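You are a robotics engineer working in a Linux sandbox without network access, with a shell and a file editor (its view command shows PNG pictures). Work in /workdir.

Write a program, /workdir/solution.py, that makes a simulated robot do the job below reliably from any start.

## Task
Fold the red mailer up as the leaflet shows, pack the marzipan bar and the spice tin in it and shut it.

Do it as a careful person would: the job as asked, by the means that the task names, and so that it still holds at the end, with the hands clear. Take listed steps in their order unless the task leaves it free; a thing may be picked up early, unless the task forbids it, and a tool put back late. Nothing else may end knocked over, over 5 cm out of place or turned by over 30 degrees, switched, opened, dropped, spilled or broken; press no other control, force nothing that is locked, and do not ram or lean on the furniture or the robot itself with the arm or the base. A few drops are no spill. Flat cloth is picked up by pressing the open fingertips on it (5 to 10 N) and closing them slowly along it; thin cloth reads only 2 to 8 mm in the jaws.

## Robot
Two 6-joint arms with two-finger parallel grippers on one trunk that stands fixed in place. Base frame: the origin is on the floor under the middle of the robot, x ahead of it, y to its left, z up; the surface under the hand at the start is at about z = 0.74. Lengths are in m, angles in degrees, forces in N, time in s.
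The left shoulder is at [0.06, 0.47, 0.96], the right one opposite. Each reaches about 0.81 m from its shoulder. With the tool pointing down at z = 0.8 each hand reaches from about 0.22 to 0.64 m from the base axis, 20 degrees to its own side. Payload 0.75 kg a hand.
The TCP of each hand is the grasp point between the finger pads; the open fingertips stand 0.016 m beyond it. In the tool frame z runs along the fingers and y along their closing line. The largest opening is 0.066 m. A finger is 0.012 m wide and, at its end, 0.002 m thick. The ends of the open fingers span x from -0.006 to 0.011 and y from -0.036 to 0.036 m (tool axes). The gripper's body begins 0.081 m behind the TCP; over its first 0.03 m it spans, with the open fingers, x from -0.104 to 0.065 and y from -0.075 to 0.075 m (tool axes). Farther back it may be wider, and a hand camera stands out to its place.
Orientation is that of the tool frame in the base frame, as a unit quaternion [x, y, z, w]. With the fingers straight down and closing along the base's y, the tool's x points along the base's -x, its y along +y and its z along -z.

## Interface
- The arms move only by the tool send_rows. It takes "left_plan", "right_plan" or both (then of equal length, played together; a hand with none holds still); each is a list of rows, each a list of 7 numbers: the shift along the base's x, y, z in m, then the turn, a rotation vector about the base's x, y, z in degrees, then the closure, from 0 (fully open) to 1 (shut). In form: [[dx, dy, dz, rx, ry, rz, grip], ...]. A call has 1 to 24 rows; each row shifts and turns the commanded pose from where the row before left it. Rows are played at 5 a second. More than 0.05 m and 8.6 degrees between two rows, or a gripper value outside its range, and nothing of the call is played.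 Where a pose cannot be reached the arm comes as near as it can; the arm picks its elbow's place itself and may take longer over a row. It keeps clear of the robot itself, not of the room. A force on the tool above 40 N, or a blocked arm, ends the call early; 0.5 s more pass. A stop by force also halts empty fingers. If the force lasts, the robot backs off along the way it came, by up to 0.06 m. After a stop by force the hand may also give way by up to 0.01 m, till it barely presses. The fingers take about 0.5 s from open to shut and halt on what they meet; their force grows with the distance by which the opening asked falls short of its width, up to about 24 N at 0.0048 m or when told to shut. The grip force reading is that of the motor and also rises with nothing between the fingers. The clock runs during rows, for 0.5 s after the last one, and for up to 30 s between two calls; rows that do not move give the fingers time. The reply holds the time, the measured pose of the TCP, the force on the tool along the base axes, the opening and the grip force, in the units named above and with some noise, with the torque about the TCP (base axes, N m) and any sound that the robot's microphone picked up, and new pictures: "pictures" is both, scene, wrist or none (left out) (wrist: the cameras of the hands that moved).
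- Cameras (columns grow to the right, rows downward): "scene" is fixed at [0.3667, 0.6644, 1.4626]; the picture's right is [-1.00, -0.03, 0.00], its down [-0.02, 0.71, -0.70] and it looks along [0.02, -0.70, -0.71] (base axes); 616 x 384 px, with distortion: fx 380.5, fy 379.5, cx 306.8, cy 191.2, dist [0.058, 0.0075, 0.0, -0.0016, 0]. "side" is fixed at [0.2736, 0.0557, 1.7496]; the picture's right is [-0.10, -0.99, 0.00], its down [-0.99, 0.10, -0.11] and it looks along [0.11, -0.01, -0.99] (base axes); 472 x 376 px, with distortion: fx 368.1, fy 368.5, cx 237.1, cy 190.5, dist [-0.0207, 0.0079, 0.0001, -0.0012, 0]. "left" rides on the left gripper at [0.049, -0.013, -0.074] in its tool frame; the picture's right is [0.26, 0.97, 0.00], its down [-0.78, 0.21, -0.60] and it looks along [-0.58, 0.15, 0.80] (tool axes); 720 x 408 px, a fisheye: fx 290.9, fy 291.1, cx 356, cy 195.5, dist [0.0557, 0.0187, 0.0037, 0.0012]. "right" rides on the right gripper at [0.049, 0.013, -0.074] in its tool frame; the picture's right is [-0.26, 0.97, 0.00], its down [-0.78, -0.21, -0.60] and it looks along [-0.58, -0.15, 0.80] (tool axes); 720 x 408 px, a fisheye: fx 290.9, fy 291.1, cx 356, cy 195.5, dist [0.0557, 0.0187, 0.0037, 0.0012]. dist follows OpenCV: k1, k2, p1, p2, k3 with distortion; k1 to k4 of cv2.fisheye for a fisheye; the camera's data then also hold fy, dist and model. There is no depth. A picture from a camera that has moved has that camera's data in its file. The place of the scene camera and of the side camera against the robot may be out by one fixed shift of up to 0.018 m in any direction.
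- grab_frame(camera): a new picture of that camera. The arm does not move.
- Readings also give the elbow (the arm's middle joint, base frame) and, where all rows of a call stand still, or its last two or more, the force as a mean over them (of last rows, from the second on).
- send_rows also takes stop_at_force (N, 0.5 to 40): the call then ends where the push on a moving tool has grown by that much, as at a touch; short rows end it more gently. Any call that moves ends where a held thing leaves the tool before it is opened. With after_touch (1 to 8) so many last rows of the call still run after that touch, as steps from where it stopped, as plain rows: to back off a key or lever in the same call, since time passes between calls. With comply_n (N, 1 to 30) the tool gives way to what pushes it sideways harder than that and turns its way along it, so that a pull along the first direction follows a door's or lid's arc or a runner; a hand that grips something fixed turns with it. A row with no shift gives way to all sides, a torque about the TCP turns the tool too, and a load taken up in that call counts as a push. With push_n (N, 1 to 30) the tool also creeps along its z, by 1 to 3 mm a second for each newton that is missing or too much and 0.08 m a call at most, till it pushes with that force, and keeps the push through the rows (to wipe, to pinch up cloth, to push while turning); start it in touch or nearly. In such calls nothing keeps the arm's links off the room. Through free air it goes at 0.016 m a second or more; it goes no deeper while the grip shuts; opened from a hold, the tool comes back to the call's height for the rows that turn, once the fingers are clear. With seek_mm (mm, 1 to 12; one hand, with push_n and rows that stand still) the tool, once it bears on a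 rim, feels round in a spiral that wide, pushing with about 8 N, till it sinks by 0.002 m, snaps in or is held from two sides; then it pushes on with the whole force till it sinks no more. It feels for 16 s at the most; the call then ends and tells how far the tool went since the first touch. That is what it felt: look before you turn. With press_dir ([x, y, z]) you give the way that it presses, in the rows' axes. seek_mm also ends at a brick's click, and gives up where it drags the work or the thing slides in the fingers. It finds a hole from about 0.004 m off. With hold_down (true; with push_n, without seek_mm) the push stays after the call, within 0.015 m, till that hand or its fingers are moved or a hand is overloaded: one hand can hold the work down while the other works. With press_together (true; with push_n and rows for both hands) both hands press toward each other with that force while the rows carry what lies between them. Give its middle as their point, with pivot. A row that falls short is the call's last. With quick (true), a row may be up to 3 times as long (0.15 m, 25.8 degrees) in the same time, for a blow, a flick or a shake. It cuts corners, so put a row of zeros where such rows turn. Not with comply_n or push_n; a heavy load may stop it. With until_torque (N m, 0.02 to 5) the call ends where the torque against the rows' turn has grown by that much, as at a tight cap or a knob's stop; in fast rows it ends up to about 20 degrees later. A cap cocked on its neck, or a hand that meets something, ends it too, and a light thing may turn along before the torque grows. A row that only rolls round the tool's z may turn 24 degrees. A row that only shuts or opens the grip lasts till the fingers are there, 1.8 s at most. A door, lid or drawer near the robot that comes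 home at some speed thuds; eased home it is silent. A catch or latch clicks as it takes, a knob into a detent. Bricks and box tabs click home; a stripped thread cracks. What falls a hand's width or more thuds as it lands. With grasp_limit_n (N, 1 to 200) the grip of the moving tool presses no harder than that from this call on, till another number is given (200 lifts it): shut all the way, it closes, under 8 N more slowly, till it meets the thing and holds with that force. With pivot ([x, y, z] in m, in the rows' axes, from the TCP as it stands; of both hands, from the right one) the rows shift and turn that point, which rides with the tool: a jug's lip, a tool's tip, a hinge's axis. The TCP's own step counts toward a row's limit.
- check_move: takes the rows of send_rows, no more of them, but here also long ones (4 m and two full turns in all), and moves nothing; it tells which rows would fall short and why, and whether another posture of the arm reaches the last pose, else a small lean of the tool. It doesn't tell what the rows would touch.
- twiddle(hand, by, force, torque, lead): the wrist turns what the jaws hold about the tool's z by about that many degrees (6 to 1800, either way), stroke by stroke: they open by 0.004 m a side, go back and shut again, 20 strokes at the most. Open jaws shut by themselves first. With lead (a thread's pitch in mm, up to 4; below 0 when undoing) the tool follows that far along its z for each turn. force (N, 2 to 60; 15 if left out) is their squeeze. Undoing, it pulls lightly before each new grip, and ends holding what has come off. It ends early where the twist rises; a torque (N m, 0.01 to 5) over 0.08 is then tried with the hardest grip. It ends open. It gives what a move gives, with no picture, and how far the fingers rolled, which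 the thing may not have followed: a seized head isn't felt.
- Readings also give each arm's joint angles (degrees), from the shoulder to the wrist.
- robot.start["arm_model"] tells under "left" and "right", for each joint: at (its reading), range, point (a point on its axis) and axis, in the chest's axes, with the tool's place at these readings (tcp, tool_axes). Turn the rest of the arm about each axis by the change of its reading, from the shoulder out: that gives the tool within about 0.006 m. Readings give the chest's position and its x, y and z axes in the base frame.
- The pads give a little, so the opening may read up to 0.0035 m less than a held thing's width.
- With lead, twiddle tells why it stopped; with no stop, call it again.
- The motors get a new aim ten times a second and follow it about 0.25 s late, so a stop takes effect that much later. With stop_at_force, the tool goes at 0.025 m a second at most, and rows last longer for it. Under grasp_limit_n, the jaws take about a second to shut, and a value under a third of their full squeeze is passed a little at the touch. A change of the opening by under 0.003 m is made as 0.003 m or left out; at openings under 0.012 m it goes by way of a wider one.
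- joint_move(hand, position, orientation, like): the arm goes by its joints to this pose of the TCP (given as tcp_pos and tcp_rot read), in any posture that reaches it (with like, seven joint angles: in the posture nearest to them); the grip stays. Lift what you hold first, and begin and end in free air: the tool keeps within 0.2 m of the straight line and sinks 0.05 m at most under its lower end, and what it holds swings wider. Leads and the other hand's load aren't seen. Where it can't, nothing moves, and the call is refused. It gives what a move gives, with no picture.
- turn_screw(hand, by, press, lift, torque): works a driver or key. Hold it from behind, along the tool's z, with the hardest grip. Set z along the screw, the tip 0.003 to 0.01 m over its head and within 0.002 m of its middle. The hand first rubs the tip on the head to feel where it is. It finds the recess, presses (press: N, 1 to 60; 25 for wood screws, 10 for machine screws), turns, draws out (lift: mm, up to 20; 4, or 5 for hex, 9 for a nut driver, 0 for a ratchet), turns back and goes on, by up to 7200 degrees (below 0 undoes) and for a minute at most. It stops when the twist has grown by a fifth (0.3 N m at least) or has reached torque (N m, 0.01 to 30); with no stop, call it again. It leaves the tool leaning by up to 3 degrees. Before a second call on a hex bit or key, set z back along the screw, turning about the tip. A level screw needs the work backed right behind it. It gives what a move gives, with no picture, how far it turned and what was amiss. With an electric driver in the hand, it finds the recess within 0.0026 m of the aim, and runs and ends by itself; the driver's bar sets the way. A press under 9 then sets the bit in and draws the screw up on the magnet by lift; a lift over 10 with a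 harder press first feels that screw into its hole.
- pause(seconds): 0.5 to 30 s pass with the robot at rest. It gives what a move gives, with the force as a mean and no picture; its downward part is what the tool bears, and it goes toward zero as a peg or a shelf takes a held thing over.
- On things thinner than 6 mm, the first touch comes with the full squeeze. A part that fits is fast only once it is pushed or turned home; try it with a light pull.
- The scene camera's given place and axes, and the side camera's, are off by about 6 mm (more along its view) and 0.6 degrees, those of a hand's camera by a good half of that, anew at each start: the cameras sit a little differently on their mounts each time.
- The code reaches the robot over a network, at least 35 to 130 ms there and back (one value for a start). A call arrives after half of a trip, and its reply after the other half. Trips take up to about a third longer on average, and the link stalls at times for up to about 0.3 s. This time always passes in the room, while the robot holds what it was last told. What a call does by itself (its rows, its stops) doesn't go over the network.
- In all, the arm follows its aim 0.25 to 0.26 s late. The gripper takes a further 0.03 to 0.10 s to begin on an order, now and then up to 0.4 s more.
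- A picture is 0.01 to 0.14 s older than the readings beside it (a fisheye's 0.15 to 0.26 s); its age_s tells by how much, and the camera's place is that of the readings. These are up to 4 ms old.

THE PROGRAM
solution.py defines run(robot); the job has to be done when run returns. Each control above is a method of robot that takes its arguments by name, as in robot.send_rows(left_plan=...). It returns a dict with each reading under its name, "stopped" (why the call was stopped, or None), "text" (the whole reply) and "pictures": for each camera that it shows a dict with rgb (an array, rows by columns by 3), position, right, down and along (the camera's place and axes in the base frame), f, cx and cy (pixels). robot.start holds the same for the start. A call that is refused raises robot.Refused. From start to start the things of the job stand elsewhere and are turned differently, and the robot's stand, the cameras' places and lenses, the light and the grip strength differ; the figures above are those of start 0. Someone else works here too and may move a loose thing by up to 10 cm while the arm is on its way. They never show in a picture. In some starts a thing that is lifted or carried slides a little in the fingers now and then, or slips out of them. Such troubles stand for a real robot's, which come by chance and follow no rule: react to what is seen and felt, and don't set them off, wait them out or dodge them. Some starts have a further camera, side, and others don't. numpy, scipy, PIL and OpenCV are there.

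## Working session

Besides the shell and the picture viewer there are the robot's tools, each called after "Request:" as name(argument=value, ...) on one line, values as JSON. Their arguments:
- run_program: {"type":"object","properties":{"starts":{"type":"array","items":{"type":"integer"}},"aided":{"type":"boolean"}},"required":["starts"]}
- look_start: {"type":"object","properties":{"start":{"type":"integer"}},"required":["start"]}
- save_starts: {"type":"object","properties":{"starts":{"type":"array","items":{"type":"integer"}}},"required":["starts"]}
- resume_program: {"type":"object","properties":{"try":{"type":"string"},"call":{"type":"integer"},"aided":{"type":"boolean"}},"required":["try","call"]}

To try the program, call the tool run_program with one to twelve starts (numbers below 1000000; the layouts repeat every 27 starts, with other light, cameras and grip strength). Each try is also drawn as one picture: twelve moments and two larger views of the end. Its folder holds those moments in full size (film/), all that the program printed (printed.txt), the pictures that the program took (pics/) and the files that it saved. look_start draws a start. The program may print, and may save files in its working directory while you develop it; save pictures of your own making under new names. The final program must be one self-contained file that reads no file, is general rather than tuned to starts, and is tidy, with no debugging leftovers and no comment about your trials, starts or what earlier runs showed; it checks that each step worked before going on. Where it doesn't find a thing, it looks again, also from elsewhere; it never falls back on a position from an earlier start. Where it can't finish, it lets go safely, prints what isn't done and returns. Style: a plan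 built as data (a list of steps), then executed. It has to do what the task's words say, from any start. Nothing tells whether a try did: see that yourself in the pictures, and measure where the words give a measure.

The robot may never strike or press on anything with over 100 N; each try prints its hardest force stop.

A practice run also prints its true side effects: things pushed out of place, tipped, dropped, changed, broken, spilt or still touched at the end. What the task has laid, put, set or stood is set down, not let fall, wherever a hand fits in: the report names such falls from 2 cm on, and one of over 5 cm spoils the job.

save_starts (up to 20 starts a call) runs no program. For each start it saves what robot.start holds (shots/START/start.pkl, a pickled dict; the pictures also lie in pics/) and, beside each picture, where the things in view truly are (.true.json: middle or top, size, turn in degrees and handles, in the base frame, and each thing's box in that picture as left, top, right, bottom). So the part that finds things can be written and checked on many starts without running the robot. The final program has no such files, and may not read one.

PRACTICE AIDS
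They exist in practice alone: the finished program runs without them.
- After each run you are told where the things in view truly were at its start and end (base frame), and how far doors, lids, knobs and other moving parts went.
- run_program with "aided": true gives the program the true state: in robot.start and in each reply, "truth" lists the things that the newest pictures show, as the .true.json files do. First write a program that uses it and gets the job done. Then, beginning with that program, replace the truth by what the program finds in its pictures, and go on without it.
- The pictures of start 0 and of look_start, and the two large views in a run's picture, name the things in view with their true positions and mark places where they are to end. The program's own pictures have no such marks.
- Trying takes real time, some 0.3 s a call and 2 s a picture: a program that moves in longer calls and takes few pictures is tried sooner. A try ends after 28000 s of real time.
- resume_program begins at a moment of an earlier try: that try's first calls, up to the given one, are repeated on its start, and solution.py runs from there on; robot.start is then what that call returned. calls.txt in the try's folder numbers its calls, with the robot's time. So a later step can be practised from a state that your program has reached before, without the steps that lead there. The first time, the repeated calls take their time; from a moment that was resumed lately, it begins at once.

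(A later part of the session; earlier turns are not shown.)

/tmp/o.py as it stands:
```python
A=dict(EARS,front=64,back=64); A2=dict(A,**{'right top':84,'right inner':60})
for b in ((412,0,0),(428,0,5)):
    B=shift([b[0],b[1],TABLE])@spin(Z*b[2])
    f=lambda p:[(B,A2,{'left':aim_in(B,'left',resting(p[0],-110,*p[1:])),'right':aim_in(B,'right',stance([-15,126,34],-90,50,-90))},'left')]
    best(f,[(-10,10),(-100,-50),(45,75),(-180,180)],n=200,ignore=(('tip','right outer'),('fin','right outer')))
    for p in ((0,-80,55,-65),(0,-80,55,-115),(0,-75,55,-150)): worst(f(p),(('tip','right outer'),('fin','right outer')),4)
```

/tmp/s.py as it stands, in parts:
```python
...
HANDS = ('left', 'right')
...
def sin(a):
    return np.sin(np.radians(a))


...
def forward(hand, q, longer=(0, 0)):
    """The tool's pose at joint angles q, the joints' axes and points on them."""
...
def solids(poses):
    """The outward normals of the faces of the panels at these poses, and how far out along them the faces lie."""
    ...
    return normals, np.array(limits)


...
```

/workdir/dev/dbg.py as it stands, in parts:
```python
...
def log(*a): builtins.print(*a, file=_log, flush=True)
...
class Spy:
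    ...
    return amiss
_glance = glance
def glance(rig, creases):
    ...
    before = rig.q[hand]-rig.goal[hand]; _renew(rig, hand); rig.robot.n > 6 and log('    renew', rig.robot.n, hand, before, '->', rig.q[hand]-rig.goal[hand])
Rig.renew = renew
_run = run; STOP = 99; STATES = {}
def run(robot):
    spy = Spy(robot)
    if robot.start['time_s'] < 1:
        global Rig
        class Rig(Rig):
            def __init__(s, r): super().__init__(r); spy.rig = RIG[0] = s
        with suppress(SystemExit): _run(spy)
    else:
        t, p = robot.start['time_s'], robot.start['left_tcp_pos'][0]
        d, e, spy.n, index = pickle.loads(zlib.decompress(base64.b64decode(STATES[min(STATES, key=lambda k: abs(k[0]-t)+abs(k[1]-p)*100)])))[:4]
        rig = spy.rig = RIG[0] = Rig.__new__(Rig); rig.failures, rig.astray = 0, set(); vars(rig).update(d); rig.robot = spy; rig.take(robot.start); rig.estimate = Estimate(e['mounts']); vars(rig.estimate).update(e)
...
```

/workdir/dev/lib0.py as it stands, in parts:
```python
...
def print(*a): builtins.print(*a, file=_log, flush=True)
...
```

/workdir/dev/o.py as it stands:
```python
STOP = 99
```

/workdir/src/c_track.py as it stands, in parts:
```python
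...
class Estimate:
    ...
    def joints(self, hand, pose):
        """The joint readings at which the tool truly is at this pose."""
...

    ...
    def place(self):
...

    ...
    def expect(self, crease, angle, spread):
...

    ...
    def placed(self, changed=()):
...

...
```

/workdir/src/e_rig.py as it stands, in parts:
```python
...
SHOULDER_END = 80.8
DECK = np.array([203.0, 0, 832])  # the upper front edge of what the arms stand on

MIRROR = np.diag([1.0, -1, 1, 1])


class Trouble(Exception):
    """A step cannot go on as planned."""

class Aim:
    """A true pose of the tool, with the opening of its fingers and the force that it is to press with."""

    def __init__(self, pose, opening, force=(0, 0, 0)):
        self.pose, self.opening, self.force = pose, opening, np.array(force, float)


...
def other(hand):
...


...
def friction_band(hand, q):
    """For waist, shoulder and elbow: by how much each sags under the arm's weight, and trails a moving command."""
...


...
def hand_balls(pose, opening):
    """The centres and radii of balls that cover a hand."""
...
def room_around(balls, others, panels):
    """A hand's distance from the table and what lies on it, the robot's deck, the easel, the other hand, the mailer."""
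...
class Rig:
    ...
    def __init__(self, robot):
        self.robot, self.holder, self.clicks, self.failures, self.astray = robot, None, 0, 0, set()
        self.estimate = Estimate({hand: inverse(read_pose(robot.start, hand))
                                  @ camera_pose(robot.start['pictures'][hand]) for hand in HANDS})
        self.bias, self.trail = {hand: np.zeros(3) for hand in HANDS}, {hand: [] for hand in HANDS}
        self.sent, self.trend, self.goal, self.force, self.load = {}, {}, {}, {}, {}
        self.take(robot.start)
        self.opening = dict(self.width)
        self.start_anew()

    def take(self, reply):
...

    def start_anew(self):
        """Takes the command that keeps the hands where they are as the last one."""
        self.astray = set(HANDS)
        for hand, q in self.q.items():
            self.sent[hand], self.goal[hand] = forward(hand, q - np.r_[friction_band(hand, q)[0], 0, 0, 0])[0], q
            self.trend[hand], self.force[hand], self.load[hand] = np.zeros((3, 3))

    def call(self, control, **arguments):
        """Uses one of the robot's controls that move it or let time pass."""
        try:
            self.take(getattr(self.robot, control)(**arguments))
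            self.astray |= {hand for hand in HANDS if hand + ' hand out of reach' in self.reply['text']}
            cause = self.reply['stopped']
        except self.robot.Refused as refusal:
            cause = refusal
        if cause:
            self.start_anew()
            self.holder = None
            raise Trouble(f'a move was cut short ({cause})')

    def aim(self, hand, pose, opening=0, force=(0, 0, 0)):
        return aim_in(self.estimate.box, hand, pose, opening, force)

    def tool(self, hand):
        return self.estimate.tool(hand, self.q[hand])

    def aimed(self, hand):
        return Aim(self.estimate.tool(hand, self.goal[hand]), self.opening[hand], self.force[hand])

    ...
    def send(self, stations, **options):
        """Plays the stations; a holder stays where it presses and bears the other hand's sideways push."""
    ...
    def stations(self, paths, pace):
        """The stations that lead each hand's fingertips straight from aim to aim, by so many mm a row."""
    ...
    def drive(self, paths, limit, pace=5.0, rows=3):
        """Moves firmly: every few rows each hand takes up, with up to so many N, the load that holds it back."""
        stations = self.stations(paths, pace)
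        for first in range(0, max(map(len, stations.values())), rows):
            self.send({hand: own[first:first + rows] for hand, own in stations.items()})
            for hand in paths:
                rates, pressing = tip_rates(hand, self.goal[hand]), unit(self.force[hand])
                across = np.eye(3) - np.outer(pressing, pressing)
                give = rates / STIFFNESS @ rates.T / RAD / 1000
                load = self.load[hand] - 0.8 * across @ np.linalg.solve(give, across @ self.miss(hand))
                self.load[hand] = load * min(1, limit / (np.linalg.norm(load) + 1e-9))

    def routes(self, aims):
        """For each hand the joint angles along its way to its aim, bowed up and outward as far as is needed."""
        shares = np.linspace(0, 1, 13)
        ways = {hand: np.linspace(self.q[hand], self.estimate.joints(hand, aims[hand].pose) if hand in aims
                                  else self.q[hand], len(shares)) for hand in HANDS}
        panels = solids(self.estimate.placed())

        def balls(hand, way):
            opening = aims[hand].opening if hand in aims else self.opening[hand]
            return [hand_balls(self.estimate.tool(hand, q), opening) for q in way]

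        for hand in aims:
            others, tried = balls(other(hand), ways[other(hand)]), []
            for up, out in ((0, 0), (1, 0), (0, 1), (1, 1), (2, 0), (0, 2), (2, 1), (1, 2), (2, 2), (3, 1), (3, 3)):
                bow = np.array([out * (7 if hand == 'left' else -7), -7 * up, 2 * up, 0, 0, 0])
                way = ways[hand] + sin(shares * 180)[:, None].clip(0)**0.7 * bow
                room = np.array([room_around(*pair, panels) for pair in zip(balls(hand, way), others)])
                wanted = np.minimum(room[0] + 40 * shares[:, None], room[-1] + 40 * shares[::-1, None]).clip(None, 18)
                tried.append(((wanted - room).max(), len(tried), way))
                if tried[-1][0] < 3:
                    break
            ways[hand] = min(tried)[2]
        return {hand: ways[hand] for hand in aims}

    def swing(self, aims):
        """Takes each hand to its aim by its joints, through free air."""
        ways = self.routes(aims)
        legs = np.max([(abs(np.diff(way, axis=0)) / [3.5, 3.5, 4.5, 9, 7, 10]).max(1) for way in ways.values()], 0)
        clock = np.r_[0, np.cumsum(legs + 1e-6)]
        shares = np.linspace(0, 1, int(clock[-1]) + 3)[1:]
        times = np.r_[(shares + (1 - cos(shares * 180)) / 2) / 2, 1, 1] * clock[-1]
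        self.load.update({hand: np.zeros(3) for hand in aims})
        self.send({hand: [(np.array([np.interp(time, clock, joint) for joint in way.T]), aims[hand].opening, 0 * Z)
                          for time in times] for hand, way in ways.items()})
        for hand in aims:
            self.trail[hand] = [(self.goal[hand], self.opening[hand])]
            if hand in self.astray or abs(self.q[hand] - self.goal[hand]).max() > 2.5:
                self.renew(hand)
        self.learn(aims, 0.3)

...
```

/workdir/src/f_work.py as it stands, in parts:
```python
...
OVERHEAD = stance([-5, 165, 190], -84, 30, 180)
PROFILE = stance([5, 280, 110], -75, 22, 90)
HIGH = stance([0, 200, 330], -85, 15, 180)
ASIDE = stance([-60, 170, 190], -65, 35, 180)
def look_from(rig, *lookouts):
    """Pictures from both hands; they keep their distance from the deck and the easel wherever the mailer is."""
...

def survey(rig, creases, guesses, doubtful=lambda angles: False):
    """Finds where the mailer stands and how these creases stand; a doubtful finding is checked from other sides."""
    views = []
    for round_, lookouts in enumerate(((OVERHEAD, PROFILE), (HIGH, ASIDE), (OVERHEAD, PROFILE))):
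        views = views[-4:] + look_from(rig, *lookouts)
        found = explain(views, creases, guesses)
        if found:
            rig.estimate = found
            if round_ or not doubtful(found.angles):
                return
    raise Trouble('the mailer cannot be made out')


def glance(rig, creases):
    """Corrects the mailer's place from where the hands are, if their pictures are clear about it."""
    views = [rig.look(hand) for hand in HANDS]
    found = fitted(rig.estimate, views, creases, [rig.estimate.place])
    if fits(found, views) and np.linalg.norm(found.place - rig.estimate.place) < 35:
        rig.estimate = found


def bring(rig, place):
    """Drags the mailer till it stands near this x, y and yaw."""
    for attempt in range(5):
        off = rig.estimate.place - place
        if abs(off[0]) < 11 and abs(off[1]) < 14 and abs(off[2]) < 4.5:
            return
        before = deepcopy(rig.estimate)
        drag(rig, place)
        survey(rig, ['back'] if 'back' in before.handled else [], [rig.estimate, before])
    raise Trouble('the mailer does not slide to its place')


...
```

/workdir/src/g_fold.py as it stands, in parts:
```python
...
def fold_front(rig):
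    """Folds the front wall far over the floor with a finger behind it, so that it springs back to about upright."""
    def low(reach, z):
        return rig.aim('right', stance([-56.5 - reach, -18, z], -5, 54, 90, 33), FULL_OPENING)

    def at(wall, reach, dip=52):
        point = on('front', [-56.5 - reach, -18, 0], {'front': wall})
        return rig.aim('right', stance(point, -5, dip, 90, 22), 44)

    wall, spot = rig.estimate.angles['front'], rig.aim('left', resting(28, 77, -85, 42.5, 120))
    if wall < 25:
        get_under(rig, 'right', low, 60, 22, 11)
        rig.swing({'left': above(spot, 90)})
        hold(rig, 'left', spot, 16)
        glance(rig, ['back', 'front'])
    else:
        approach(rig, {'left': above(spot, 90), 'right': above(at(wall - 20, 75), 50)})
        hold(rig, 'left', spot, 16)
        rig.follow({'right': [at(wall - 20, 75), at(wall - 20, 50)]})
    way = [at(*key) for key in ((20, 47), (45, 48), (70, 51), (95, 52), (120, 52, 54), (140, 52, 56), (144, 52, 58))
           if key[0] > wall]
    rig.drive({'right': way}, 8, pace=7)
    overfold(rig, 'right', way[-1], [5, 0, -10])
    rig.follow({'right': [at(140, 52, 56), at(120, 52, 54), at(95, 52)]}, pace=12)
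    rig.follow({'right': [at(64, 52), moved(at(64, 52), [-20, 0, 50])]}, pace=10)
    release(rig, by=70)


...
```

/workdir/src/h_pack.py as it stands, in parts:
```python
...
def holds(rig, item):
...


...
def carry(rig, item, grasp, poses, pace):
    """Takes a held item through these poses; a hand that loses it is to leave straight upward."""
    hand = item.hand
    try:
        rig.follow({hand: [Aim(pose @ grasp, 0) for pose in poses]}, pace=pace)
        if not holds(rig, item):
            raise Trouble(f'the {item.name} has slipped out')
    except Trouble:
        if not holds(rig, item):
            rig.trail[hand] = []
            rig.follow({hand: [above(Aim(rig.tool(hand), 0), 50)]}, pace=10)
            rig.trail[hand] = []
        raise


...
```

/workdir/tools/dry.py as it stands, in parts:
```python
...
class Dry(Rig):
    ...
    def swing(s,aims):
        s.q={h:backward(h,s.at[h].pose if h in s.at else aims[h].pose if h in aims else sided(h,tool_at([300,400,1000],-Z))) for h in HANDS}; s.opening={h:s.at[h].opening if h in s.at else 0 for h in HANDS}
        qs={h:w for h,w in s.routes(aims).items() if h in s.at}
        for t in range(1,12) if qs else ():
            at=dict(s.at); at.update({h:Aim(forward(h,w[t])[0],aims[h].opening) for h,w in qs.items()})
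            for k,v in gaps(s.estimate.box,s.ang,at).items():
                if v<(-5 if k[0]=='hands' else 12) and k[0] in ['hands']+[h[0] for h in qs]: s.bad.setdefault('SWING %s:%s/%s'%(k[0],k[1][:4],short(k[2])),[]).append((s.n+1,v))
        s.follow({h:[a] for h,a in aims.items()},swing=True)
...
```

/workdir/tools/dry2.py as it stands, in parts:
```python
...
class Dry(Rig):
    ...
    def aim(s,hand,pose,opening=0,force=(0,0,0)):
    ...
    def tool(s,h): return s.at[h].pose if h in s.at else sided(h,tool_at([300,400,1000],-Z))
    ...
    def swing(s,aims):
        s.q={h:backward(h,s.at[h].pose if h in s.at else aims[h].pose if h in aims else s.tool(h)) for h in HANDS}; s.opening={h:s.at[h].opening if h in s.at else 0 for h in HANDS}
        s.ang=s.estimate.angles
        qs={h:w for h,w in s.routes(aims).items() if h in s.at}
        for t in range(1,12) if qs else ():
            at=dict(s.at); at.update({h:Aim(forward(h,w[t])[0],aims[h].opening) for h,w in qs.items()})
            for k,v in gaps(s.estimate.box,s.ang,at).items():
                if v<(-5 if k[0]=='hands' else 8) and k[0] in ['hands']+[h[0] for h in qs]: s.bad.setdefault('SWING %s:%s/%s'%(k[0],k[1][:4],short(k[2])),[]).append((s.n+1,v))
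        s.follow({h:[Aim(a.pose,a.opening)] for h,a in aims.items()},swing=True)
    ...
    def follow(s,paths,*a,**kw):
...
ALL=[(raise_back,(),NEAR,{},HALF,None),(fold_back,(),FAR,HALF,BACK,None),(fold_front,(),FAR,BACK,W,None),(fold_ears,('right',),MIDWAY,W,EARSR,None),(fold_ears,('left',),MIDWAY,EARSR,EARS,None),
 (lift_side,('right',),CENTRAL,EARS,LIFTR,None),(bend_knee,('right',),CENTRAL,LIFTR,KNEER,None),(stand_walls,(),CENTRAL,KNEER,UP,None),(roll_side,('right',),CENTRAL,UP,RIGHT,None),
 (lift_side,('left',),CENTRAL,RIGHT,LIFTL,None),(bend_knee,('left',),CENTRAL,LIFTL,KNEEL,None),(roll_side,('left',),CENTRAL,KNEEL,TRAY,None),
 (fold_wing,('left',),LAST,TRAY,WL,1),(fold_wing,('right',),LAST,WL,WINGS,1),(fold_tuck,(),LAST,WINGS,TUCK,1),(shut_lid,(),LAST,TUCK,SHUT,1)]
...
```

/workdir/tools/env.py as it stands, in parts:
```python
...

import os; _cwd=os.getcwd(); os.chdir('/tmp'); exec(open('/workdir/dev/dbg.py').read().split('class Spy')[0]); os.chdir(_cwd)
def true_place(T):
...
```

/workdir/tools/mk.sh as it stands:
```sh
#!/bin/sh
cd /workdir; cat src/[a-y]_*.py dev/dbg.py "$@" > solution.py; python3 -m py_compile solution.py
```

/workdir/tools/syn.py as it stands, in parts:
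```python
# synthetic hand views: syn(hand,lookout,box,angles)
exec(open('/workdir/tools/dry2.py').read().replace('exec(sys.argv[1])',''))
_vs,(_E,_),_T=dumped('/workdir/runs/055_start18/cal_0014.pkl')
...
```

```bash
cd /workdir && python3 - <<'EOF'
import re
p='src/e_rig.py'; s=open(p).read()
old=s[s.index("    def routes(self, aims):"):s.index("    def swing(self, aims):")]
new='''    def routes(self, aims):
        """For each hand the joint angles along its way to its aim, bowed as little as keeps it clear of everything."""
        shares = np.linspace(0, 1, 17)
        ways = {hand: np.linspace(self.q[hand], self.estimate.joints(hand, aims[hand].pose) if hand in aims
                                  else self.q[hand], len(shares)) for hand in HANDS}
        panels = solids(self.estimate.placed())

        def balls(hand, way):
            ends = self.opening[hand], aims[hand].opening if hand in aims else self.opening[hand]
            return [hand_balls(self.estimate.tool(hand, q), max(ends[1], opening))
                    for q, opening in zip(way, np.interp(shares, (0, 0.4), ends))]

        for hand in aims:
            others, tried = balls(other(hand), ways[other(hand)]), []
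            for bow in BOWS:
                way = ways[hand] + sin(shares * 180)[:, None].clip(0)**0.7 * bow
                room = np.array([room_around(*pair, panels) for pair in zip(balls(hand, way), others)])
                wanted = np.minimum(room[0] + 60 * shares[:, None], room[-1] + 60 * shares[::-1, None]).clip(None, 20)
                tried.append(((wanted - room).max(), len(tried), way))
                if tried[-1][0] < 2:
                    break
            self.lack = min(tried)[:2]
            ways[hand] = min(tried)[2]
        return {hand: ways[hand] for hand in aims}

'''
s=s.replace(old,new)
s=s.replace('''MIRROR = np.diag([1.0, -1, 1, 1])
''','''BOWS = sorted((np.array([6 * aside, -7 * up - 4 * near, 2 * up + 9 * near, 0, 0, 0]) for aside in range(-3, 4)
               for up in range(5) for near in range(3)), key=np.linalg.norm)  # ways round what lies between two poses
MIRROR = np.diag([1.0, -1, 1, 1])
''').replace("DECK = np.array([203.0, 0, 832])  # the upper front edge of what the arms stand on\n\n","DECK = np.array([203.0, 0, 832])  # the upper front edge of what the arms stand on\n")
s=s.replace("            self.lack = min(tried)[:2]\n","")
open(p,'w').write(s)
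p='tools/dry2.py'; s=open(p).read()
s=s.replace("""        for t in range(1,12) if qs else ():""","""        for h,w in qs.items():
            b=(w[8]-(w[0]+w[-1])/2)[:3]
            if abs(b).max()>20 and getattr(s,'bows',0): print('   bow',s.n+1,h,b.round())
        for t in range(1,16) if qs else ():""").replace("v<(-5 if k[0]=='hands' else 8)","v<(-5 if k[0]=='hands' else 12)")
open(p,'w').write(s)
EOF
time python3 tools/dry2.py "for f,a,b,x,y,l in ALL: dry(f,a,b,x,y,1,bows=1)" | sed 's/| [lr]:[^S|]*//g' | cut -c1-260
```

```text
raise_back[] (345, 0, 6): l:bend 12..12 @56
fold_back[] (478, 0, 17): r:rail/tuck -1..-1 @36/143-40 
fold_front[] (478, 0, 17): l:base/tuck -1..-1 @5-8 | hands:/ -10..-10 @10 
fold_ears['right'] (421, 0, 0): 
fold_ears['left'] (421, 0, 0): 
lift_side['right'] (413, 0, 0): l:base/tuck -1..-1 @6-7
bend_knee['right'] (413, 0, 0): 
stand_walls[] (413, 0, 0): l:rail/Lwi 1..1 @14/91/0
roll_side['right'] (413, 0, 0): 
lift_side['left'] (413, 0, 0): r:base/tuck -1..-1 @5-8 
bend_knee['left'] (413, 0, 0): r:rail/lid 2..2 @6-24
roll_side['left'] (413, 0, 0): l:d405/Lwi 1..1 @28-42,48-62,68-83
fold_wing['left'] (404, 0, -2): 
   bow 2 left [-0.0 -21.0 6.0]
fold_wing['right'] (404, 0, -2): 
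fold_tuck[] (404, 0, -2): 
shut_lid[] (404, 0, -2): 
real	1m29.997s
user	1m29.138s
sys	0m0.472s
```

```bash
cd /workdir && python3 - <<'EOF'
p='src/e_rig.py'; s=open(p).read()
s=s.replace('''class Aim:
    """A true pose''','''class Slip(Trouble):
    """A move has ended because the fingers have lost their touch with what was between them."""


class Aim:
    """A true pose''')
old=s[s.index("    def start_anew(self):"):s.index("    def aim(self, hand, pose")]
new='''    def start_anew(self):
        """Takes the command that keeps the hands where they are as the last one."""
        self.astray = set(HANDS)
        for hand, q in self.q.items():
            self.sent[hand] = forward(hand, q - np.r_[friction_band(hand, q)[0], 0, 0, 0])[0]
            self.trend[hand] = np.zeros(3)

    def relax(self):
        """The hands give up their aims, and press on nothing."""
        self.holder, self.goal = None, dict(self.q)
        self.force, self.load = ({hand: np.zeros(3) for hand in HANDS} for _ in range(2))

    def call(self, control, **arguments):
        """Uses one of the robot's controls that move it or let time pass."""
        try:
            self.take(getattr(self.robot, control)(**arguments))
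            self.astray |= {hand for hand in HANDS if hand + ' hand out of reach' in self.reply['text']}
            cause = self.reply['stopped']
        except self.robot.Refused as refusal:
            cause = str(refusal)
        if cause:
            self.start_anew()
            if 'left the tool' in cause:
                raise Slip('the fingers have lost their hold')
            self.relax()
            raise Trouble(f'a move was cut short ({cause})')

'''
s=s.replace(old,new)
s=s.replace("""        self.sent, self.trend, self.goal, self.force, self.load = {}, {}, {}, {}, {}
        self.take(robot.start)
        self.opening = dict(self.width)
        self.start_anew()
""","""        self.sent, self.trend = {}, {}
        self.take(robot.start)
        self.opening = dict(self.width)
        self.start_anew()
        self.relax()
""").replace("self.robot, self.holder, self.clicks, self.failures, self.astray = robot, None, 0, 0, set()","self.robot, self.clicks, self.failures = robot, 0, 0")
s=s.replace("""            self.send({hand: own[first:first + rows] for hand, own in stations.items()})
            for hand in paths:
""","""            try:
                self.send({hand: own[first:first + rows] for hand, own in stations.items()})
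            except Slip:
                continue
            for hand in paths:
""")
open(p,'w').write(s)
p='src/h_pack.py'; s=open(p).read()
s=s.replace("""        if not holds(rig, item):
            rig.trail[hand] = []
            rig.follow(""","""        if not holds(rig, item):
            rig.relax()
            rig.follow(""")
open(p,'w').write(s)
p='src/f_work.py'; s=open(p).read()
a=s.index("def glance(rig"); b=s.index("def bring(rig")
s=s[:a]+s[b:]
open(p,'w').write(s)
p='src/g_fold.py'; s=open(p).read()
s=s.replace("        glance(rig, ['back', 'front'])\n","")
open(p,'w').write(s)
p='dev/dbg.py'; s=open(p).read()
a=s.index("_glance = glance"); b=s.index("def survey(rig")
s=s[:a]+s[b:]
s=s.replace("Rig.renew = renew\n","""Rig.renew = renew
_routes = Rig.routes
def routes(rig, aims):
    W = _routes(rig, aims); P = solids(rig.estimate.placed()); sh = np.linspace(0, 1, 17)
    for h, w in W.items():
        o = other(h); ow = W.get(o, [rig.q[o]]*17)
        room = np.array([room_around(hand_balls(rig.estimate.tool(h, q), aims[h].opening), hand_balls(rig.estimate.tool(o, p), aims[o].opening if o in aims else rig.opening[o]), P) for q, p in zip(w, ow)])
        lack = np.minimum(room[0]+60*sh[:, None], room[-1]+60*sh[::-1, None]).clip(None, 20)-room
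        if lack.max() > 4: log('    route', rig.robot.n, h, 'lack', lack.max(0), 'room', room.min(0))
    return W
Rig.routes = routes
""")
open(p,'w').write(s)
EOF
grep -n "holder\|astray" src/e_rig.py | head -20
cat > /tmp/mc.py <<'EOF'
rng=np.random.default_rng(1); gaps=lambda *a,**k:{}
def routes(s,aims):
    W=Rig.routes(s,aims); P=solids(s.estimate.placed()); sh=np.linspace(0,1,17)
    for h,w in W.items():
        if h not in s.at: continue
        o=other(h); ow=W.get(o,[s.q[o]]*17)
        room=np.array([room_around(hand_balls(s.estimate.tool(h,q),aims[h].opening),hand_balls(s.estimate.tool(o,p),aims[o].opening if o in aims else s.opening[o]),P) for q,p in zip(w,ow)])
        lack=np.minimum(room[0]+60*sh[:,None],room[-1]+60*sh[::-1,None]).clip(None,20)-room
        if lack.max()>3 or room[1:-1].min()<0: print('   ',s.n+1,h,'lack',lack.max(0).round(),'room',room.min(0).round(),'ends',room[0].min().round(),room[-1].min().round())
    return W
Dry.routes=routes
for f,a,b,x,y,l in ALL:
  for k in range(3):
    r=Dry(np.array(b)+rng.uniform(-1,1,3)*[11,14,4.5],x); r.only=True; r.rest=dict(back=50,front=0,ear=92,wing=0); print(f.__name__,a,r.estimate.place.round()) if k==0 else 0
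    look_from(r,(PROFILE,ASIDE,PROFILE)[k]); f(r,*a)
    for kk,v in y.items(): r.estimate.expect(kk,v,1)
    look_from(r,OVERHEAD,PROFILE,HIGH,ASIDE,OVERHEAD)
EOF
time python3 tools/dry2.py "$(cat /tmp/mc.py)" | cut -c1-150
```

```text
108:        self.astray = set(HANDS)
115:        self.holder, self.goal = None, dict(self.q)
122:            self.astray |= {hand for hand in HANDS if hand + ' hand out of reach' in self.reply['text']}
167:        """Plays the stations; a holder stays where it presses and bears the other hand's sideways push."""
168:        holder = self.holder
169:        if holder and holder not in stations:
170:            stations[holder] = [(self.goal[holder], self.opening[holder],
171:                                 self.force[holder] * Z - (force + self.load[other(holder)]) * [1, 1, 0])
172:                                for _, _, force in stations[other(holder)]]
261:            if hand in self.astray or abs(self.q[hand] - self.goal[hand]).max() > 2.5:
271:        self.astray.discard(hand)
raise_back () [345.0 13.0 3.0]
fold_back () [468.0 7.0 17.0]
fold_front () [471.0 -7.0 19.0]
fold_ears ('right',) [416.0 -10.0 4.0]
fold_ears ('left',) [411.0 1.0 -0.0]
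lift_side ('right',) [413.0 0.0 2.0]
bend_knee ('right',) [406.0 -12.0 3.0]
stand_walls () [418.0 9.0 -2.0]
    10 right lack [-73.0 -120.0 0.0 -175.0 2.0] room [93.0 140.0 -14.0 195.0 18.0] ends 61.0 -14.0
    10 right lack [-73.0 -121.0 0.0 -175.0 2.0] room [93.0 141.0 -18.0 195.0 18.0] ends 61.0 -18.0
roll_side ('right',) [422.0 -2.0 1.0]
lift_side ('left',) [407.0 8.0 -3.0]
bend_knee ('left',) [417.0 -9.0 -1.0]
roll_side ('left',) [418.0 4.0 -1.0]
fold_wing ('left',) [415.0 -7.0 -4.0]
fold_wing ('right',) [402.0 5.0 -2.0]
fold_tuck () [395.0 -8.0 -4.0]
shut_lid () [410.0 3.0 2.0]
real	0m15.175s
user	0m15.088s
sys	0m0.081s
```

```bash
cd /workdir && tools/mk.sh dev/o.py && python3 -c "
import re
s=open('solution.py').read(); exec(s); print('ok', len(BOWS))" && rm -f log.txt
```

```text
ok 105
```

Request:
run_program(starts=[19,21,22,23,24,25,26,27,28,29], aided=true)

```text
start 19: the program ran to its end; ended at 1409 s after 741 calls; force stops 1, the hardest at 52 N; side effects: none; picture: runs/057_start19/film.png
truly, at the start (base frame, m): red mailer middle [0.322, 0.05, 0.741], turned -81.0 degrees; marzipan bar middle [0.379, 0.379, 0.749], turned -18.0 degrees; red mailer inside top [0.326, 0.05, 0.743], turned -81.0 degrees; spice tin middle [0.38, -0.367, 0.749], turned -171.0 degrees; red mailer left back ear middle [0.388, 0.182, 0.741], turned to 0.0 degrees (shut 90.0, open 0.0); red mailer left outer wall middle [0.301, 0.178, 0.741], turned to -0.0 degrees (shut 90.0, open 0.0); red mailer left wall top middle [0.296, 0.212, 0.741], turned to 0.0 degrees (shut 90.0, open 0.0); red mailer left lid wing middle [0.477, 0.186, 0.741], turned to 0.0 degrees (shut 90.0, open 0.0); red mailer left inner wall middle [0.29, 0.246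, 0.741], turned to 0.0 degrees (shut 90.0, open 0.0); red mailer back wall middle [0.409, 0.063, 0.741], turned to -0.0 degrees (shut 90.0, open 0.0); red mailer left front ear middle [0.217, 0.154, 0.741], turned to -0.0 degrees (shut 90.0, open 0.0); red mailer lid middle [0.494, 0.077, 0.741], turned to -0.0 degrees (shut 90.0, open 0.0); red mailer front wall middle [0.235, 0.036, 0.741], turned to 0.0 degrees (shut 90.0, open 0.0); red mailer tuck flap middle [0.576, 0.09, 0.741], turned to -0.0 degrees (shut 90.0, open 0.0); red mailer right front ear middle [0.255, -0.083, 0.741], turned to -0.0 degrees (shut 90.0, open 0.0); red mailer right back ear middle [0.426, -0.055, 0.741], turned to 0.0 degrees (shut 90.0, open 0.0)
truly, at the end (base frame, m): red mailer middle [0.407, 0.003, 0.741], turned -90.0 degrees; marzipan bar middle [0.301, 0.372, 0.749], turned -90.0 degrees; red mailer inside top [0.411, 0.003, 0.743], turned -90.0 degrees; spice tin middle [0.294, -0.38, 0.749], turned -91.0 degrees; red mailer left lid wing middle [0.447, 0.102, 0.86], turned to 58.0 degrees (shut 90.0, open 0.0); red mailer left wall top middle [0.407, 0.139, 0.795], turned to 45.6 degrees (shut 90.0, open 0.0); red mailer right lid wing middle [0.466, -0.107, 0.86], turned to 0.1 degrees (shut 90.0, open 0.0); red mailer left inner wall middle [0.407, 0.108, 0.804], turned to 70.7 degrees (shut 90.0, open 0.0); red mailer right wall top middle [0.406, -0.092, 0.805], turned to 85.6 degrees (shut 90.0, open 0.0); red mailer right front ear middle [0.376, -0.092, 0.771], turned to 89.5 degrees (shut 90.0, open 0.0); red mailer left front ear middle [0.376, 0.098, 0.771], turned to 89.3 degrees (shut 90.0, open 0.0); red mailer right outer wall middle [0.406, -0.095, 0.773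], turned to 89.6 degrees (shut 90.0, open 0.0); red mailer left outer wall middle [0.407, 0.121, 0.767], turned to 52.7 degrees (shut 90.0, open 0.0); red mailer right inner wall middle [0.406, -0.088, 0.774], turned to 93.7 degrees (shut 90.0, open 0.0); red mailer right back ear middle [0.439, -0.092, 0.772], turned to 89.5 degrees (shut 90.0, open 0.0); red mailer left back ear middle [0.439, 0.098, 0.772], turned to 89.3 degrees (shut 90.0, open 0.0)
truly, parts that move: red mailer left back ear turns from 90 (shut) to 0 (open) degrees: 0 at the start, -22.4 to 164.9 on the way, 89.3 at the end; red mailer left outer wall turns from 90 (shut) to 0 (open) degrees: -0 at the start, -0.1 to 92.4 on the way, 52.7 at the end; red mailer left wall top turns from 90 (shut) to 0 (open) degrees: 0 at the start, -15.5 to 84.8 on the way, 45.6 at the end; red mailer left lid wing turns from 90 (shut) to 0 (open) degrees: 0 at the start, 0 to 134 on the way, 58 at the end; red mailer left inner wall turns from 90 (shut) to 0 (open) degrees: 0 at the start, -13 to 117.2 on the way, 70.7 at the end; red mailer back wall turns from 90 (shut) to 0 (open) degrees: -0 at the start, -0 to 145.9 on the way, 88.2 at the end; red mailer left front ear turns from 90 (shut) to 0 (open) degrees: -0 at the start, -20 to 164.6 on the way, 89.3 at the end; red mailer lid turns from 90 (shut) to 0 (open) degrees: -0 at the start, -10.6 to 4.4 on the way, -0 at the end
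bend the right side at its top: a finger has not come down on the spot to be held
roll the left side in and lock it: the side's tabs have not clicked home
roll the left side in and lock it: a move was cut short (stopped in row 4 (left hand): the force on the tool passed its limit at 52 N (the readings are from after the stop); the commanded pose is now the measured one)
roll the left side in and lock it: the mailer is not where it was
roll the left side in and lock it: the side's tabs have not clicked home
roll the left side in and lock it: the mailer is not where it was
Not done: roll the left side in and lock it, pack the spice tin, pack the marzipan bar, fold the left wing in, fold the right wing in, bend the tuck flap, shut the lid

start 21: the program ran to its end; ended at 1644 s after 716 calls; force stops 0; side effects: none; picture: runs/057_start21/film.png
truly, at the start (base frame, m): red mailer middle [0.318, 0.035, 0.741], turned -93.0 degrees; marzipan bar middle [0.519, 0.273, 0.749], turned 11.0 degrees; red mailer inside top [0.322, 0.034, 0.743], turned -93.0 degrees; spice tin middle [0.44, -0.331, 0.749], turned 166.0 degrees; red mailer left back ear middle [0.41, 0.151, 0.741], turned to 0.0 degrees (shut 90.0, open 0.0); red mailer left outer wall middle [0.323, 0.164, 0.741], turned to -0.0 degrees (shut 90.0, open 0.0); red mailer left wall top middle [0.325, 0.199, 0.741], turned to 0.0 degrees (shut 90.0, open 0.0); red mailer left inner wall middle [0.326, 0.234, 0.741], turned to 0.0 degrees (shut 90.0, open 0.0); red mailer left lid wing middle [0.497, 0.137, 0.741], turned to 0.0 degrees (shut 90.0, open 0.0); red mailer right outer wall middle [0.312, -0.095, 0.741], turned to -0.0 degrees (shut 90.0, open 0.0); red mailer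 back wall middle [0.406, 0.031, 0.741], turned to -0.0 degrees (shut 90.0, open 0.0); red mailer right wall top middle [0.31, -0.13, 0.741], turned to 0.0 degrees (shut 90.0, open 0.0); red mailer left front ear middle [0.236, 0.158, 0.741], turned to -0.0 degrees (shut 90.0, open 0.0); red mailer right back ear middle [0.399, -0.089, 0.741], turned to 0.0 degrees (shut 90.0, open 0.0); red mailer right inner wall middle [0.309, -0.164, 0.741], turned to 0.0 degrees (shut 90.0, open 0.0); red mailer right front ear middle [0.226, -0.081, 0.741], turned to -0.0 degrees (shut 90.0, open 0.0)
truly, at the end (base frame, m): red mailer middle [0.423, 0.063, 0.8], turned -92.0 degrees; marzipan bar middle [0.301, 0.379, 0.749], turned 90.0 degrees; red mailer inside top [0.425, 0.063, 0.796], turned -92.0 degrees; spice tin middle [0.302, -0.374, 0.749], turned 90.0 degrees; red mailer left wall top middle [0.471, 0.211, 0.798], turned to 17.1 degrees (shut 90.0, open 0.0); red mailer left inner wall middle [0.5, 0.229, 0.797], turned to 1.2 degrees (shut 90.0, open 0.0); red mailer left outer wall middle [0.447, 0.185, 0.799], turned to 38.8 degrees (shut 90.0, open 0.0); red mailer left front ear middle [0.459, 0.159, 0.831], turned to 85.7 degrees (shut 90.0, open 0.0); red mailer left back ear middle [0.455, 0.156, 0.767], turned to 91.9 degrees (shut 90.0, open 0.0); red mailer left lid wing middle [0.543, 0.168, 0.748], turned to 15.8 degrees (shut 90.0, open 0.0); red mailer front wall middle [0.457, 0.062, 0.856], turned to 88.2 degrees (shut 90.0, open 0.0); red mailer right front ear middle [0.452, -0.033, 0.831], turned to 89.5 degrees (shut 90.0, open 0.0); red mailer right outer wall middle [0.452, -0.037, 0.799], turned to 89.6 degrees (shut 90.0, open 0.0);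 red mailer back wall middle [0.453, 0.062, 0.743], turned to 91.1 degrees (shut 90.0, open 0.0); red mailer right inner wall middle [0.453, -0.03, 0.799], turned to 96.6 degrees (shut 90.0, open 0.0); red mailer right wall top middle [0.484, -0.034, 0.798], turned to 82.7 degrees (shut 90.0, open 0.0)
truly, parts that move: red mailer left back ear turns from 90 (shut) to 0 (open) degrees: 0 at the start, -22.9 to 165.6 on the way, 91.9 at the end; red mailer left outer wall turns from 90 (shut) to 0 (open) degrees: -0 at the start, -0.1 to 72.9 on the way, 38.8 at the end; red mailer left wall top turns from 90 (shut) to 0 (open) degrees: 0 at the start, 0 to 47.2 on the way, 17.1 at the end; red mailer left inner wall turns from 90 (shut) to 0 (open) degrees: 0 at the start, -9.5 to 16 on the way, 1.2 at the end; red mailer left lid wing turns from 90 (shut) to 0 (open) degrees: 0 at the start, 0 to 38.8 on the way, 15.8 at the end; red mailer right outer wall turns from 90 (shut) to 0 (open) degrees: -0 at the start, -0.1 to 90.4 on the way, 89.6 at the end; red mailer back wall turns from 90 (shut) to 0 (open) degrees: -0 at the start, -0 to 146 on the way, 91.1 at the end; red mailer right wall top turns from 90 (shut) to 0 (open) degrees: 0 at the start, 0 to 111 on the way, 82.7 at the end
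bend the right side at its top: a finger has not come down on the spot to be held
bend the right side at its top: a finger has not come down on the spot to be held
bend the left side at its top: the left top stands at 14 degrees
bend the left side at its top: the mailer cannot be made out
bend the left side at its top: the mailer is not where it was; the mailer cannot be made out
bend the left side at its top: the mailer is not where it was; the mailer cannot be made out
bend the left side at its top: the mailer is not where it was; the mailer cannot be made out
Not done: bend the left side at its top, roll the left side in and lock it, pack the spice tin, pack the marzipan bar, fold the left wing in, fold the right wing in, bend the tuck flap, shut the lid

start 22: the program ran to its end; ended at 1500 s after 617 calls; force stops 0; side effects: none; picture: runs/057_start22/film.png
truly, at the start (base frame, m): red mailer middle [0.34, 0.001, 0.741], turned -57.0 degrees; marzipan bar middle [0.338, 0.316, 0.749], turned -46.0 degrees; red mailer inside top [0.344, 0.004, 0.743], turned -57.0 degrees; spice tin middle [0.447, -0.291, 0.749], turned -159.0 degrees; red mailer right front ear middle [0.332, -0.146, 0.741], turned to -0.0 degrees (shut 90.0, open 0.0); red mailer right outer wall middle [0.411, -0.108, 0.741], turned to -0.0 degrees (shut 90.0, open 0.0); red mailer right wall top middle [0.429, -0.137, 0.741], turned to 0.0 degrees (shut 90.0, open 0.0); red mailer front wall middle [0.266, -0.046, 0.741], turned to 0.0 degrees (shut 90.0, open 0.0); red mailer right inner wall middle [0.448, -0.166, 0.741], turned to 0.0 degrees (shut 90.0, open 0.0); red mailer right back ear middle [0.478, -0.053, 0.741], turned to 0.0 degrees (shut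 90.0, open 0.0); red mailer left back ear middle [0.348, 0.149, 0.741], turned to 0.0 degrees (shut 90.0, open 0.0); red mailer left outer wall middle [0.27, 0.111, 0.741], turned to -0.0 degrees (shut 90.0, open 0.0); red mailer left wall top middle [0.251, 0.14, 0.741], turned to 0.0 degrees (shut 90.0, open 0.0); red mailer left inner wall middle [0.232, 0.169, 0.741], turned to 0.0 degrees (shut 90.0, open 0.0); red mailer back wall middle [0.414, 0.049, 0.741], turned to -0.0 degrees (shut 90.0, open 0.0); red mailer left lid wing middle [0.428, 0.189, 0.741], turned to 0.0 degrees (shut 90.0, open 0.0)
truly, at the end (base frame, m): red mailer middle [0.454, 0.048, 0.798], turned -41.0 degrees; marzipan bar middle [0.302, 0.374, 0.749], turned -91.0 degrees; red mailer inside top [0.455, 0.049, 0.794], turned -41.0 degrees; spice tin middle [0.298, -0.378, 0.749], turned -91.0 degrees; red mailer left inner wall middle [0.37, 0.212, 0.799], turned to 1.1 degrees (shut 90.0, open 0.0); red mailer left wall top middle [0.366, 0.178, 0.798], turned to 18.7 degrees (shut 90.0, open 0.0); red mailer left lid wing middle [0.45, 0.209, 0.748], turned to 15.9 degrees (shut 90.0, open 0.0); red mailer left front ear middle [0.401, 0.134, 0.831], turned to 86.3 degrees (shut 90.0, open 0.0); red mailer left outer wall middle [0.373, 0.144, 0.798], turned to 35.9 degrees (shut 90.0, open 0.0); red mailer left back ear middle [0.404, 0.132, 0.766], turned to 94.6 degrees (shut 90.0, open 0.0); red mailer lid middle [0.532, 0.137, 0.742], turned to 0.3 degrees (shut 90.0, open 0.0); red mailer tuck flap middle [0.587, 0.199, 0.743], turned to 0.5 degrees (shut 90.0, open 0.0); red mailer front wall middle [0.474, 0.071, 0.856], turned to 88.0 degrees (shut 90.0, open 0.0);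 red mailer back wall middle [0.475, 0.072, 0.741], turned to 89.3 degrees (shut 90.0, open 0.0); red mailer right wall top middle [0.567, 0.033, 0.799], turned to 82.5 degrees (shut 90.0, open 0.0); red mailer right front ear middle [0.545, 0.008, 0.831], turned to 89.5 degrees (shut 90.0, open 0.0)
truly, parts that move: red mailer right front ear turns from 90 (shut) to 0 (open) degrees: -0 at the start, -20 to 160.9 on the way, 89.5 at the end; red mailer right outer wall turns from 90 (shut) to 0 (open) degrees: -0 at the start, -0 to 90.6 on the way, 89.6 at the end; red mailer right wall top turns from 90 (shut) to 0 (open) degrees: 0 at the start, 0 to 108.3 on the way, 82.5 at the end; red mailer front wall turns from 90 (shut) to 0 (open) degrees: 0 at the start, 0 to 143.6 on the way, 88 at the end; red mailer right inner wall turns from 90 (shut) to 0 (open) degrees: 0 at the start, 0 to 112.5 on the way, 96.8 at the end; red mailer right back ear turns from 90 (shut) to 0 (open) degrees: 0 at the start, -8.3 to 161.7 on the way, 89.5 at the end; red mailer left back ear turns from 90 (shut) to 0 (open) degrees: 0 at the start, -20.9 to 162.4 on the way, 94.6 at the end; red mailer left outer wall turns from 90 (shut) to 0 (open) degrees: -0 at the start, -0 to 70.4 on the way, 35.9 at the end
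bend the left side at its top: the mailer cannot be made out
bend the left side at its top: the mailer is not where it was; the mailer cannot be made out
bend the left side at its top: the mailer is not where it was; the mailer cannot be made out
bend the left side at its top: the mailer is not where it was; the mailer cannot be made out
bend the left side at its top: the mailer is not where it was; the mailer cannot be made out
Not done: bend the left side at its top, roll the left side in and lock it, pack the spice tin, pack the marzipan bar, fold the left wing in, fold the right wing in, bend the tuck flap, shut the lid

start 23: the program ran to its end; ended at 1518 s after 639 calls; force stops 0; side effects: none; picture: runs/057_start23/film.png
truly, at the start (base frame, m): red mailer middle [0.31, -0.029, 0.741], turned -80.0 degrees; marzipan bar middle [0.45, 0.364, 0.749], turned 29.0 degrees; red mailer inside top [0.314, -0.028, 0.743], turned -80.0 degrees; spice tin middle [0.486, -0.34, 0.749], turned 171.0 degrees; red mailer right wall top middle [0.338, -0.191, 0.741], turned to 0.0 degrees (shut 90.0, open 0.0); red mailer right inner wall middle [0.344, -0.225, 0.741], turned to 0.0 degrees (shut 90.0, open 0.0); red mailer right outer wall middle [0.332, -0.157, 0.741], turned to -0.0 degrees (shut 90.0, open 0.0); red mailer right back ear middle [0.416, -0.132, 0.741], turned to 0.0 degrees (shut 90.0, open 0.0); red mailer right front ear middle [0.245, -0.162, 0.741], turned to -0.0 degrees (shut 90.0, open 0.0); red mailer right lid wing middle [0.501, -0.108, 0.741], turned to 0.0 degrees (shut 90.0, open 0.0); red mailer back wall middle [0.397, -0.014, 0.741], turned to -0.0 degrees (shut 90.0, open 0.0); red mailer front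 wall middle [0.224, -0.044, 0.741], turned to 0.0 degrees (shut 90.0, open 0.0); red mailer lid middle [0.482, 0.001, 0.741], turned to -0.0 degrees (shut 90.0, open 0.0); red mailer left outer wall middle [0.288, 0.099, 0.741], turned to -0.0 degrees (shut 90.0, open 0.0); red mailer left wall top middle [0.282, 0.133, 0.741], turned to 0.0 degrees (shut 90.0, open 0.0); red mailer left inner wall middle [0.276, 0.167, 0.741], turned to 0.0 degrees (shut 90.0, open 0.0)
truly, at the end (base frame, m): red mailer middle [0.468, 0.091, 0.799], turned -63.0 degrees; marzipan bar middle [0.302, 0.374, 0.749], turned 90.0 degrees; red mailer inside top [0.469, 0.091, 0.795], turned -63.0 degrees; spice tin middle [0.304, -0.379, 0.749], turned 89.0 degrees; red mailer left inner wall middle [0.454, 0.272, 0.797], turned to -0.3 degrees (shut 90.0, open 0.0); red mailer left wall top middle [0.437, 0.243, 0.798], turned to 18.1 degrees (shut 90.0, open 0.0); red mailer left outer wall middle [0.429, 0.209, 0.798], turned to 39.3 degrees (shut 90.0, open 0.0); red mailer left front ear middle [0.451, 0.191, 0.831], turned to 85.8 degrees (shut 90.0, open 0.0); red mailer left back ear middle [0.451, 0.186, 0.767], turned to 95.7 degrees (shut 90.0, open 0.0); red mailer left lid wing middle [0.522, 0.242, 0.747], turned to 14.1 degrees (shut 90.0, open 0.0); red mailer front wall middle [0.496, 0.106, 0.856], turned to 88.2 degrees (shut 90.0, open 0.0); red mailer back wall middle [0.495, 0.105, 0.742], turned to 90.5 degrees (shut 90.0, open 0.0); red mailer lid middle [0.572, 0.145, 0.742], turned to 0.3 degrees (shut 90.0, open 0.0); red mailer tuck flap middle [0.645, 0.183, 0.742], turned to -0.2 degrees (shut 90.0, open 0.0); red mailer right front ear middle [0.54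, 0.021, 0.831], turned to 89.5 degrees (shut 90.0, open 0.0); red mailer right inner wall middle [0.539, 0.024, 0.798], turned to 91.6 degrees (shut 90.0, open 0.0)
truly, parts that move: red mailer right wall top turns from 90 (shut) to 0 (open) degrees: 0 at the start, 0 to 110.1 on the way, 87.8 at the end; red mailer right inner wall turns from 90 (shut) to 0 (open) degrees: 0 at the start, 0 to 112.2 on the way, 91.6 at the end; red mailer right outer wall turns from 90 (shut) to 0 (open) degrees: -0 at the start, -0.1 to 90.4 on the way, 89.6 at the end; red mailer right back ear turns from 90 (shut) to 0 (open) degrees: 0 at the start, -10.2 to 164.5 on the way, 89.5 at the end; red mailer right front ear turns from 90 (shut) to 0 (open) degrees: -0 at the start, -17.8 to 160.2 on the way, 89.5 at the end; red mailer right lid wing turns from 90 (shut) to 0 (open) degrees: 0 at the start, 0 to 0.6 on the way, 0.5 at the end; red mailer back wall turns from 90 (shut) to 0 (open) degrees: -0 at the start, -0 to 146.3 on the way, 90.5 at the end; red mailer front wall turns from 90 (shut) to 0 (open) degrees: 0 at the start, 0 to 142.9 on the way, 88.2 at the end
bend the left side at its top: the left top stands at 14 degrees
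bend the left side at its top: the mailer cannot be made out
bend the left side at its top: the mailer is not where it was; the mailer cannot be made out
bend the left side at its top: the mailer is not where it was; the mailer cannot be made out
bend the left side at its top: the mailer is not where it was; the mailer cannot be made out
Not done: bend the left side at its top, roll the left side in and lock it, pack the spice tin, pack the marzipan bar, fold the left wing in, fold the right wing in, bend the tuck flap, shut the lid

start 24: the program ran to its end; ended at 2233 s after 1151 calls; force stops 2, the hardest at 40 N; side effects: none; picture: runs/057_start24/film.png
truly, at the start (base frame, m): red mailer middle [0.298, -0.027, 0.741], turned -99.0 degrees; marzipan bar middle [0.441, 0.357, 0.749], turned 18.0 degrees; red mailer inside top [0.302, -0.028, 0.743], turned -99.0 degrees; spice tin middle [0.348, -0.334, 0.749], turned -141.0 degrees; red mailer right outer wall middle [0.278, -0.156, 0.741], turned to -0.0 degrees (shut 90.0, open 0.0); red mailer right wall top middle [0.273, -0.19, 0.741], turned to 0.0 degrees (shut 90.0, open 0.0); red mailer left front ear middle [0.231, 0.105, 0.741], turned to -0.0 degrees (shut 90.0, open 0.0); red mailer left wall top middle [0.324, 0.136, 0.741], turned to 0.0 degrees (shut 90.0, open 0.0); red mailer right back ear middle [0.365, -0.159, 0.741], turned to 0.0 degrees (shut 90.0, open 0.0); red mailer left outer wall middle [0.318, 0.101, 0.741], turned to -0.0 degrees (shut 90.0, open 0.0); red mailer right inner wall middle [0.267, -0.224, 0.741], turned to 0.0 degrees (shut 90.0, open 0.0); red mailer left inner wall middle [0.329, 0.169, 0.741], turned to 0.0 degrees (shut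 90.0, open 0.0); red mailer right front ear middle [0.194, -0.132, 0.741], turned to -0.0 degrees (shut 90.0, open 0.0); red mailer left back ear middle [0.403, 0.078, 0.741], turned to 0.0 degrees (shut 90.0, open 0.0); red mailer right lid wing middle [0.454, -0.163, 0.741], turned to 0.0 degrees (shut 90.0, open 0.0); red mailer back wall middle [0.385, -0.041, 0.741], turned to -0.0 degrees (shut 90.0, open 0.0)
truly, at the end (base frame, m): red mailer middle [0.421, -0.003, 0.741], turned -81.0 degrees; marzipan bar middle [0.399, 0.021, 0.752], turned 115.0 degrees; red mailer inside top [0.425, -0.002, 0.743], turned -81.0 degrees; red mailer left wall top middle [0.407, 0.091, 0.804], turned to 93.2 degrees (shut 90.0, open 0.0); red mailer right wall top middle [0.435, -0.097, 0.804], turned to 91.9 degrees (shut 90.0, open 0.0); red mailer right lid wing middle [0.433, -0.089, 0.79], turned to 90.3 degrees (shut 90.0, open 0.0); red mailer left lid wing middle [0.407, 0.081, 0.79], turned to 95.1 degrees (shut 90.0, open 0.0); red mailer right front ear middle [0.404, -0.102, 0.772], turned to 89.5 degrees (shut 90.0, open 0.0); red mailer left front ear middle [0.375, 0.086, 0.772], turned to 89.5 degrees (shut 90.0, open 0.0); red mailer left outer wall middle [0.406, 0.095, 0.773], turned to 89.6 degrees (shut 90.0, open 0.0); red mailer right outer wall middle [0.436, -0.1, 0.773], turned to 89.6 degrees (shut 90.0, open 0.0); red mailer left inner wall middle [0.407, 0.088, 0.773], turned to 86.1 degrees (shut 90.0, open 0.0); red mailer right inner wall middle [0.435, -0.093, 0.773], turned to 87.5 degrees (shut 90.0, open 0.0); red mailer left back ear middle [0.438, 0.096, 0.772], turned to 89.5 degrees (shut 90.0, open 0.0); red mailer right back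 ear middle [0.467, -0.092, 0.772], turned to 89.5 degrees (shut 90.0, open 0.0); red mailer lid middle [0.424, -0.002, 0.813], turned to 81.6 degrees (shut 90.0, open 0.0)
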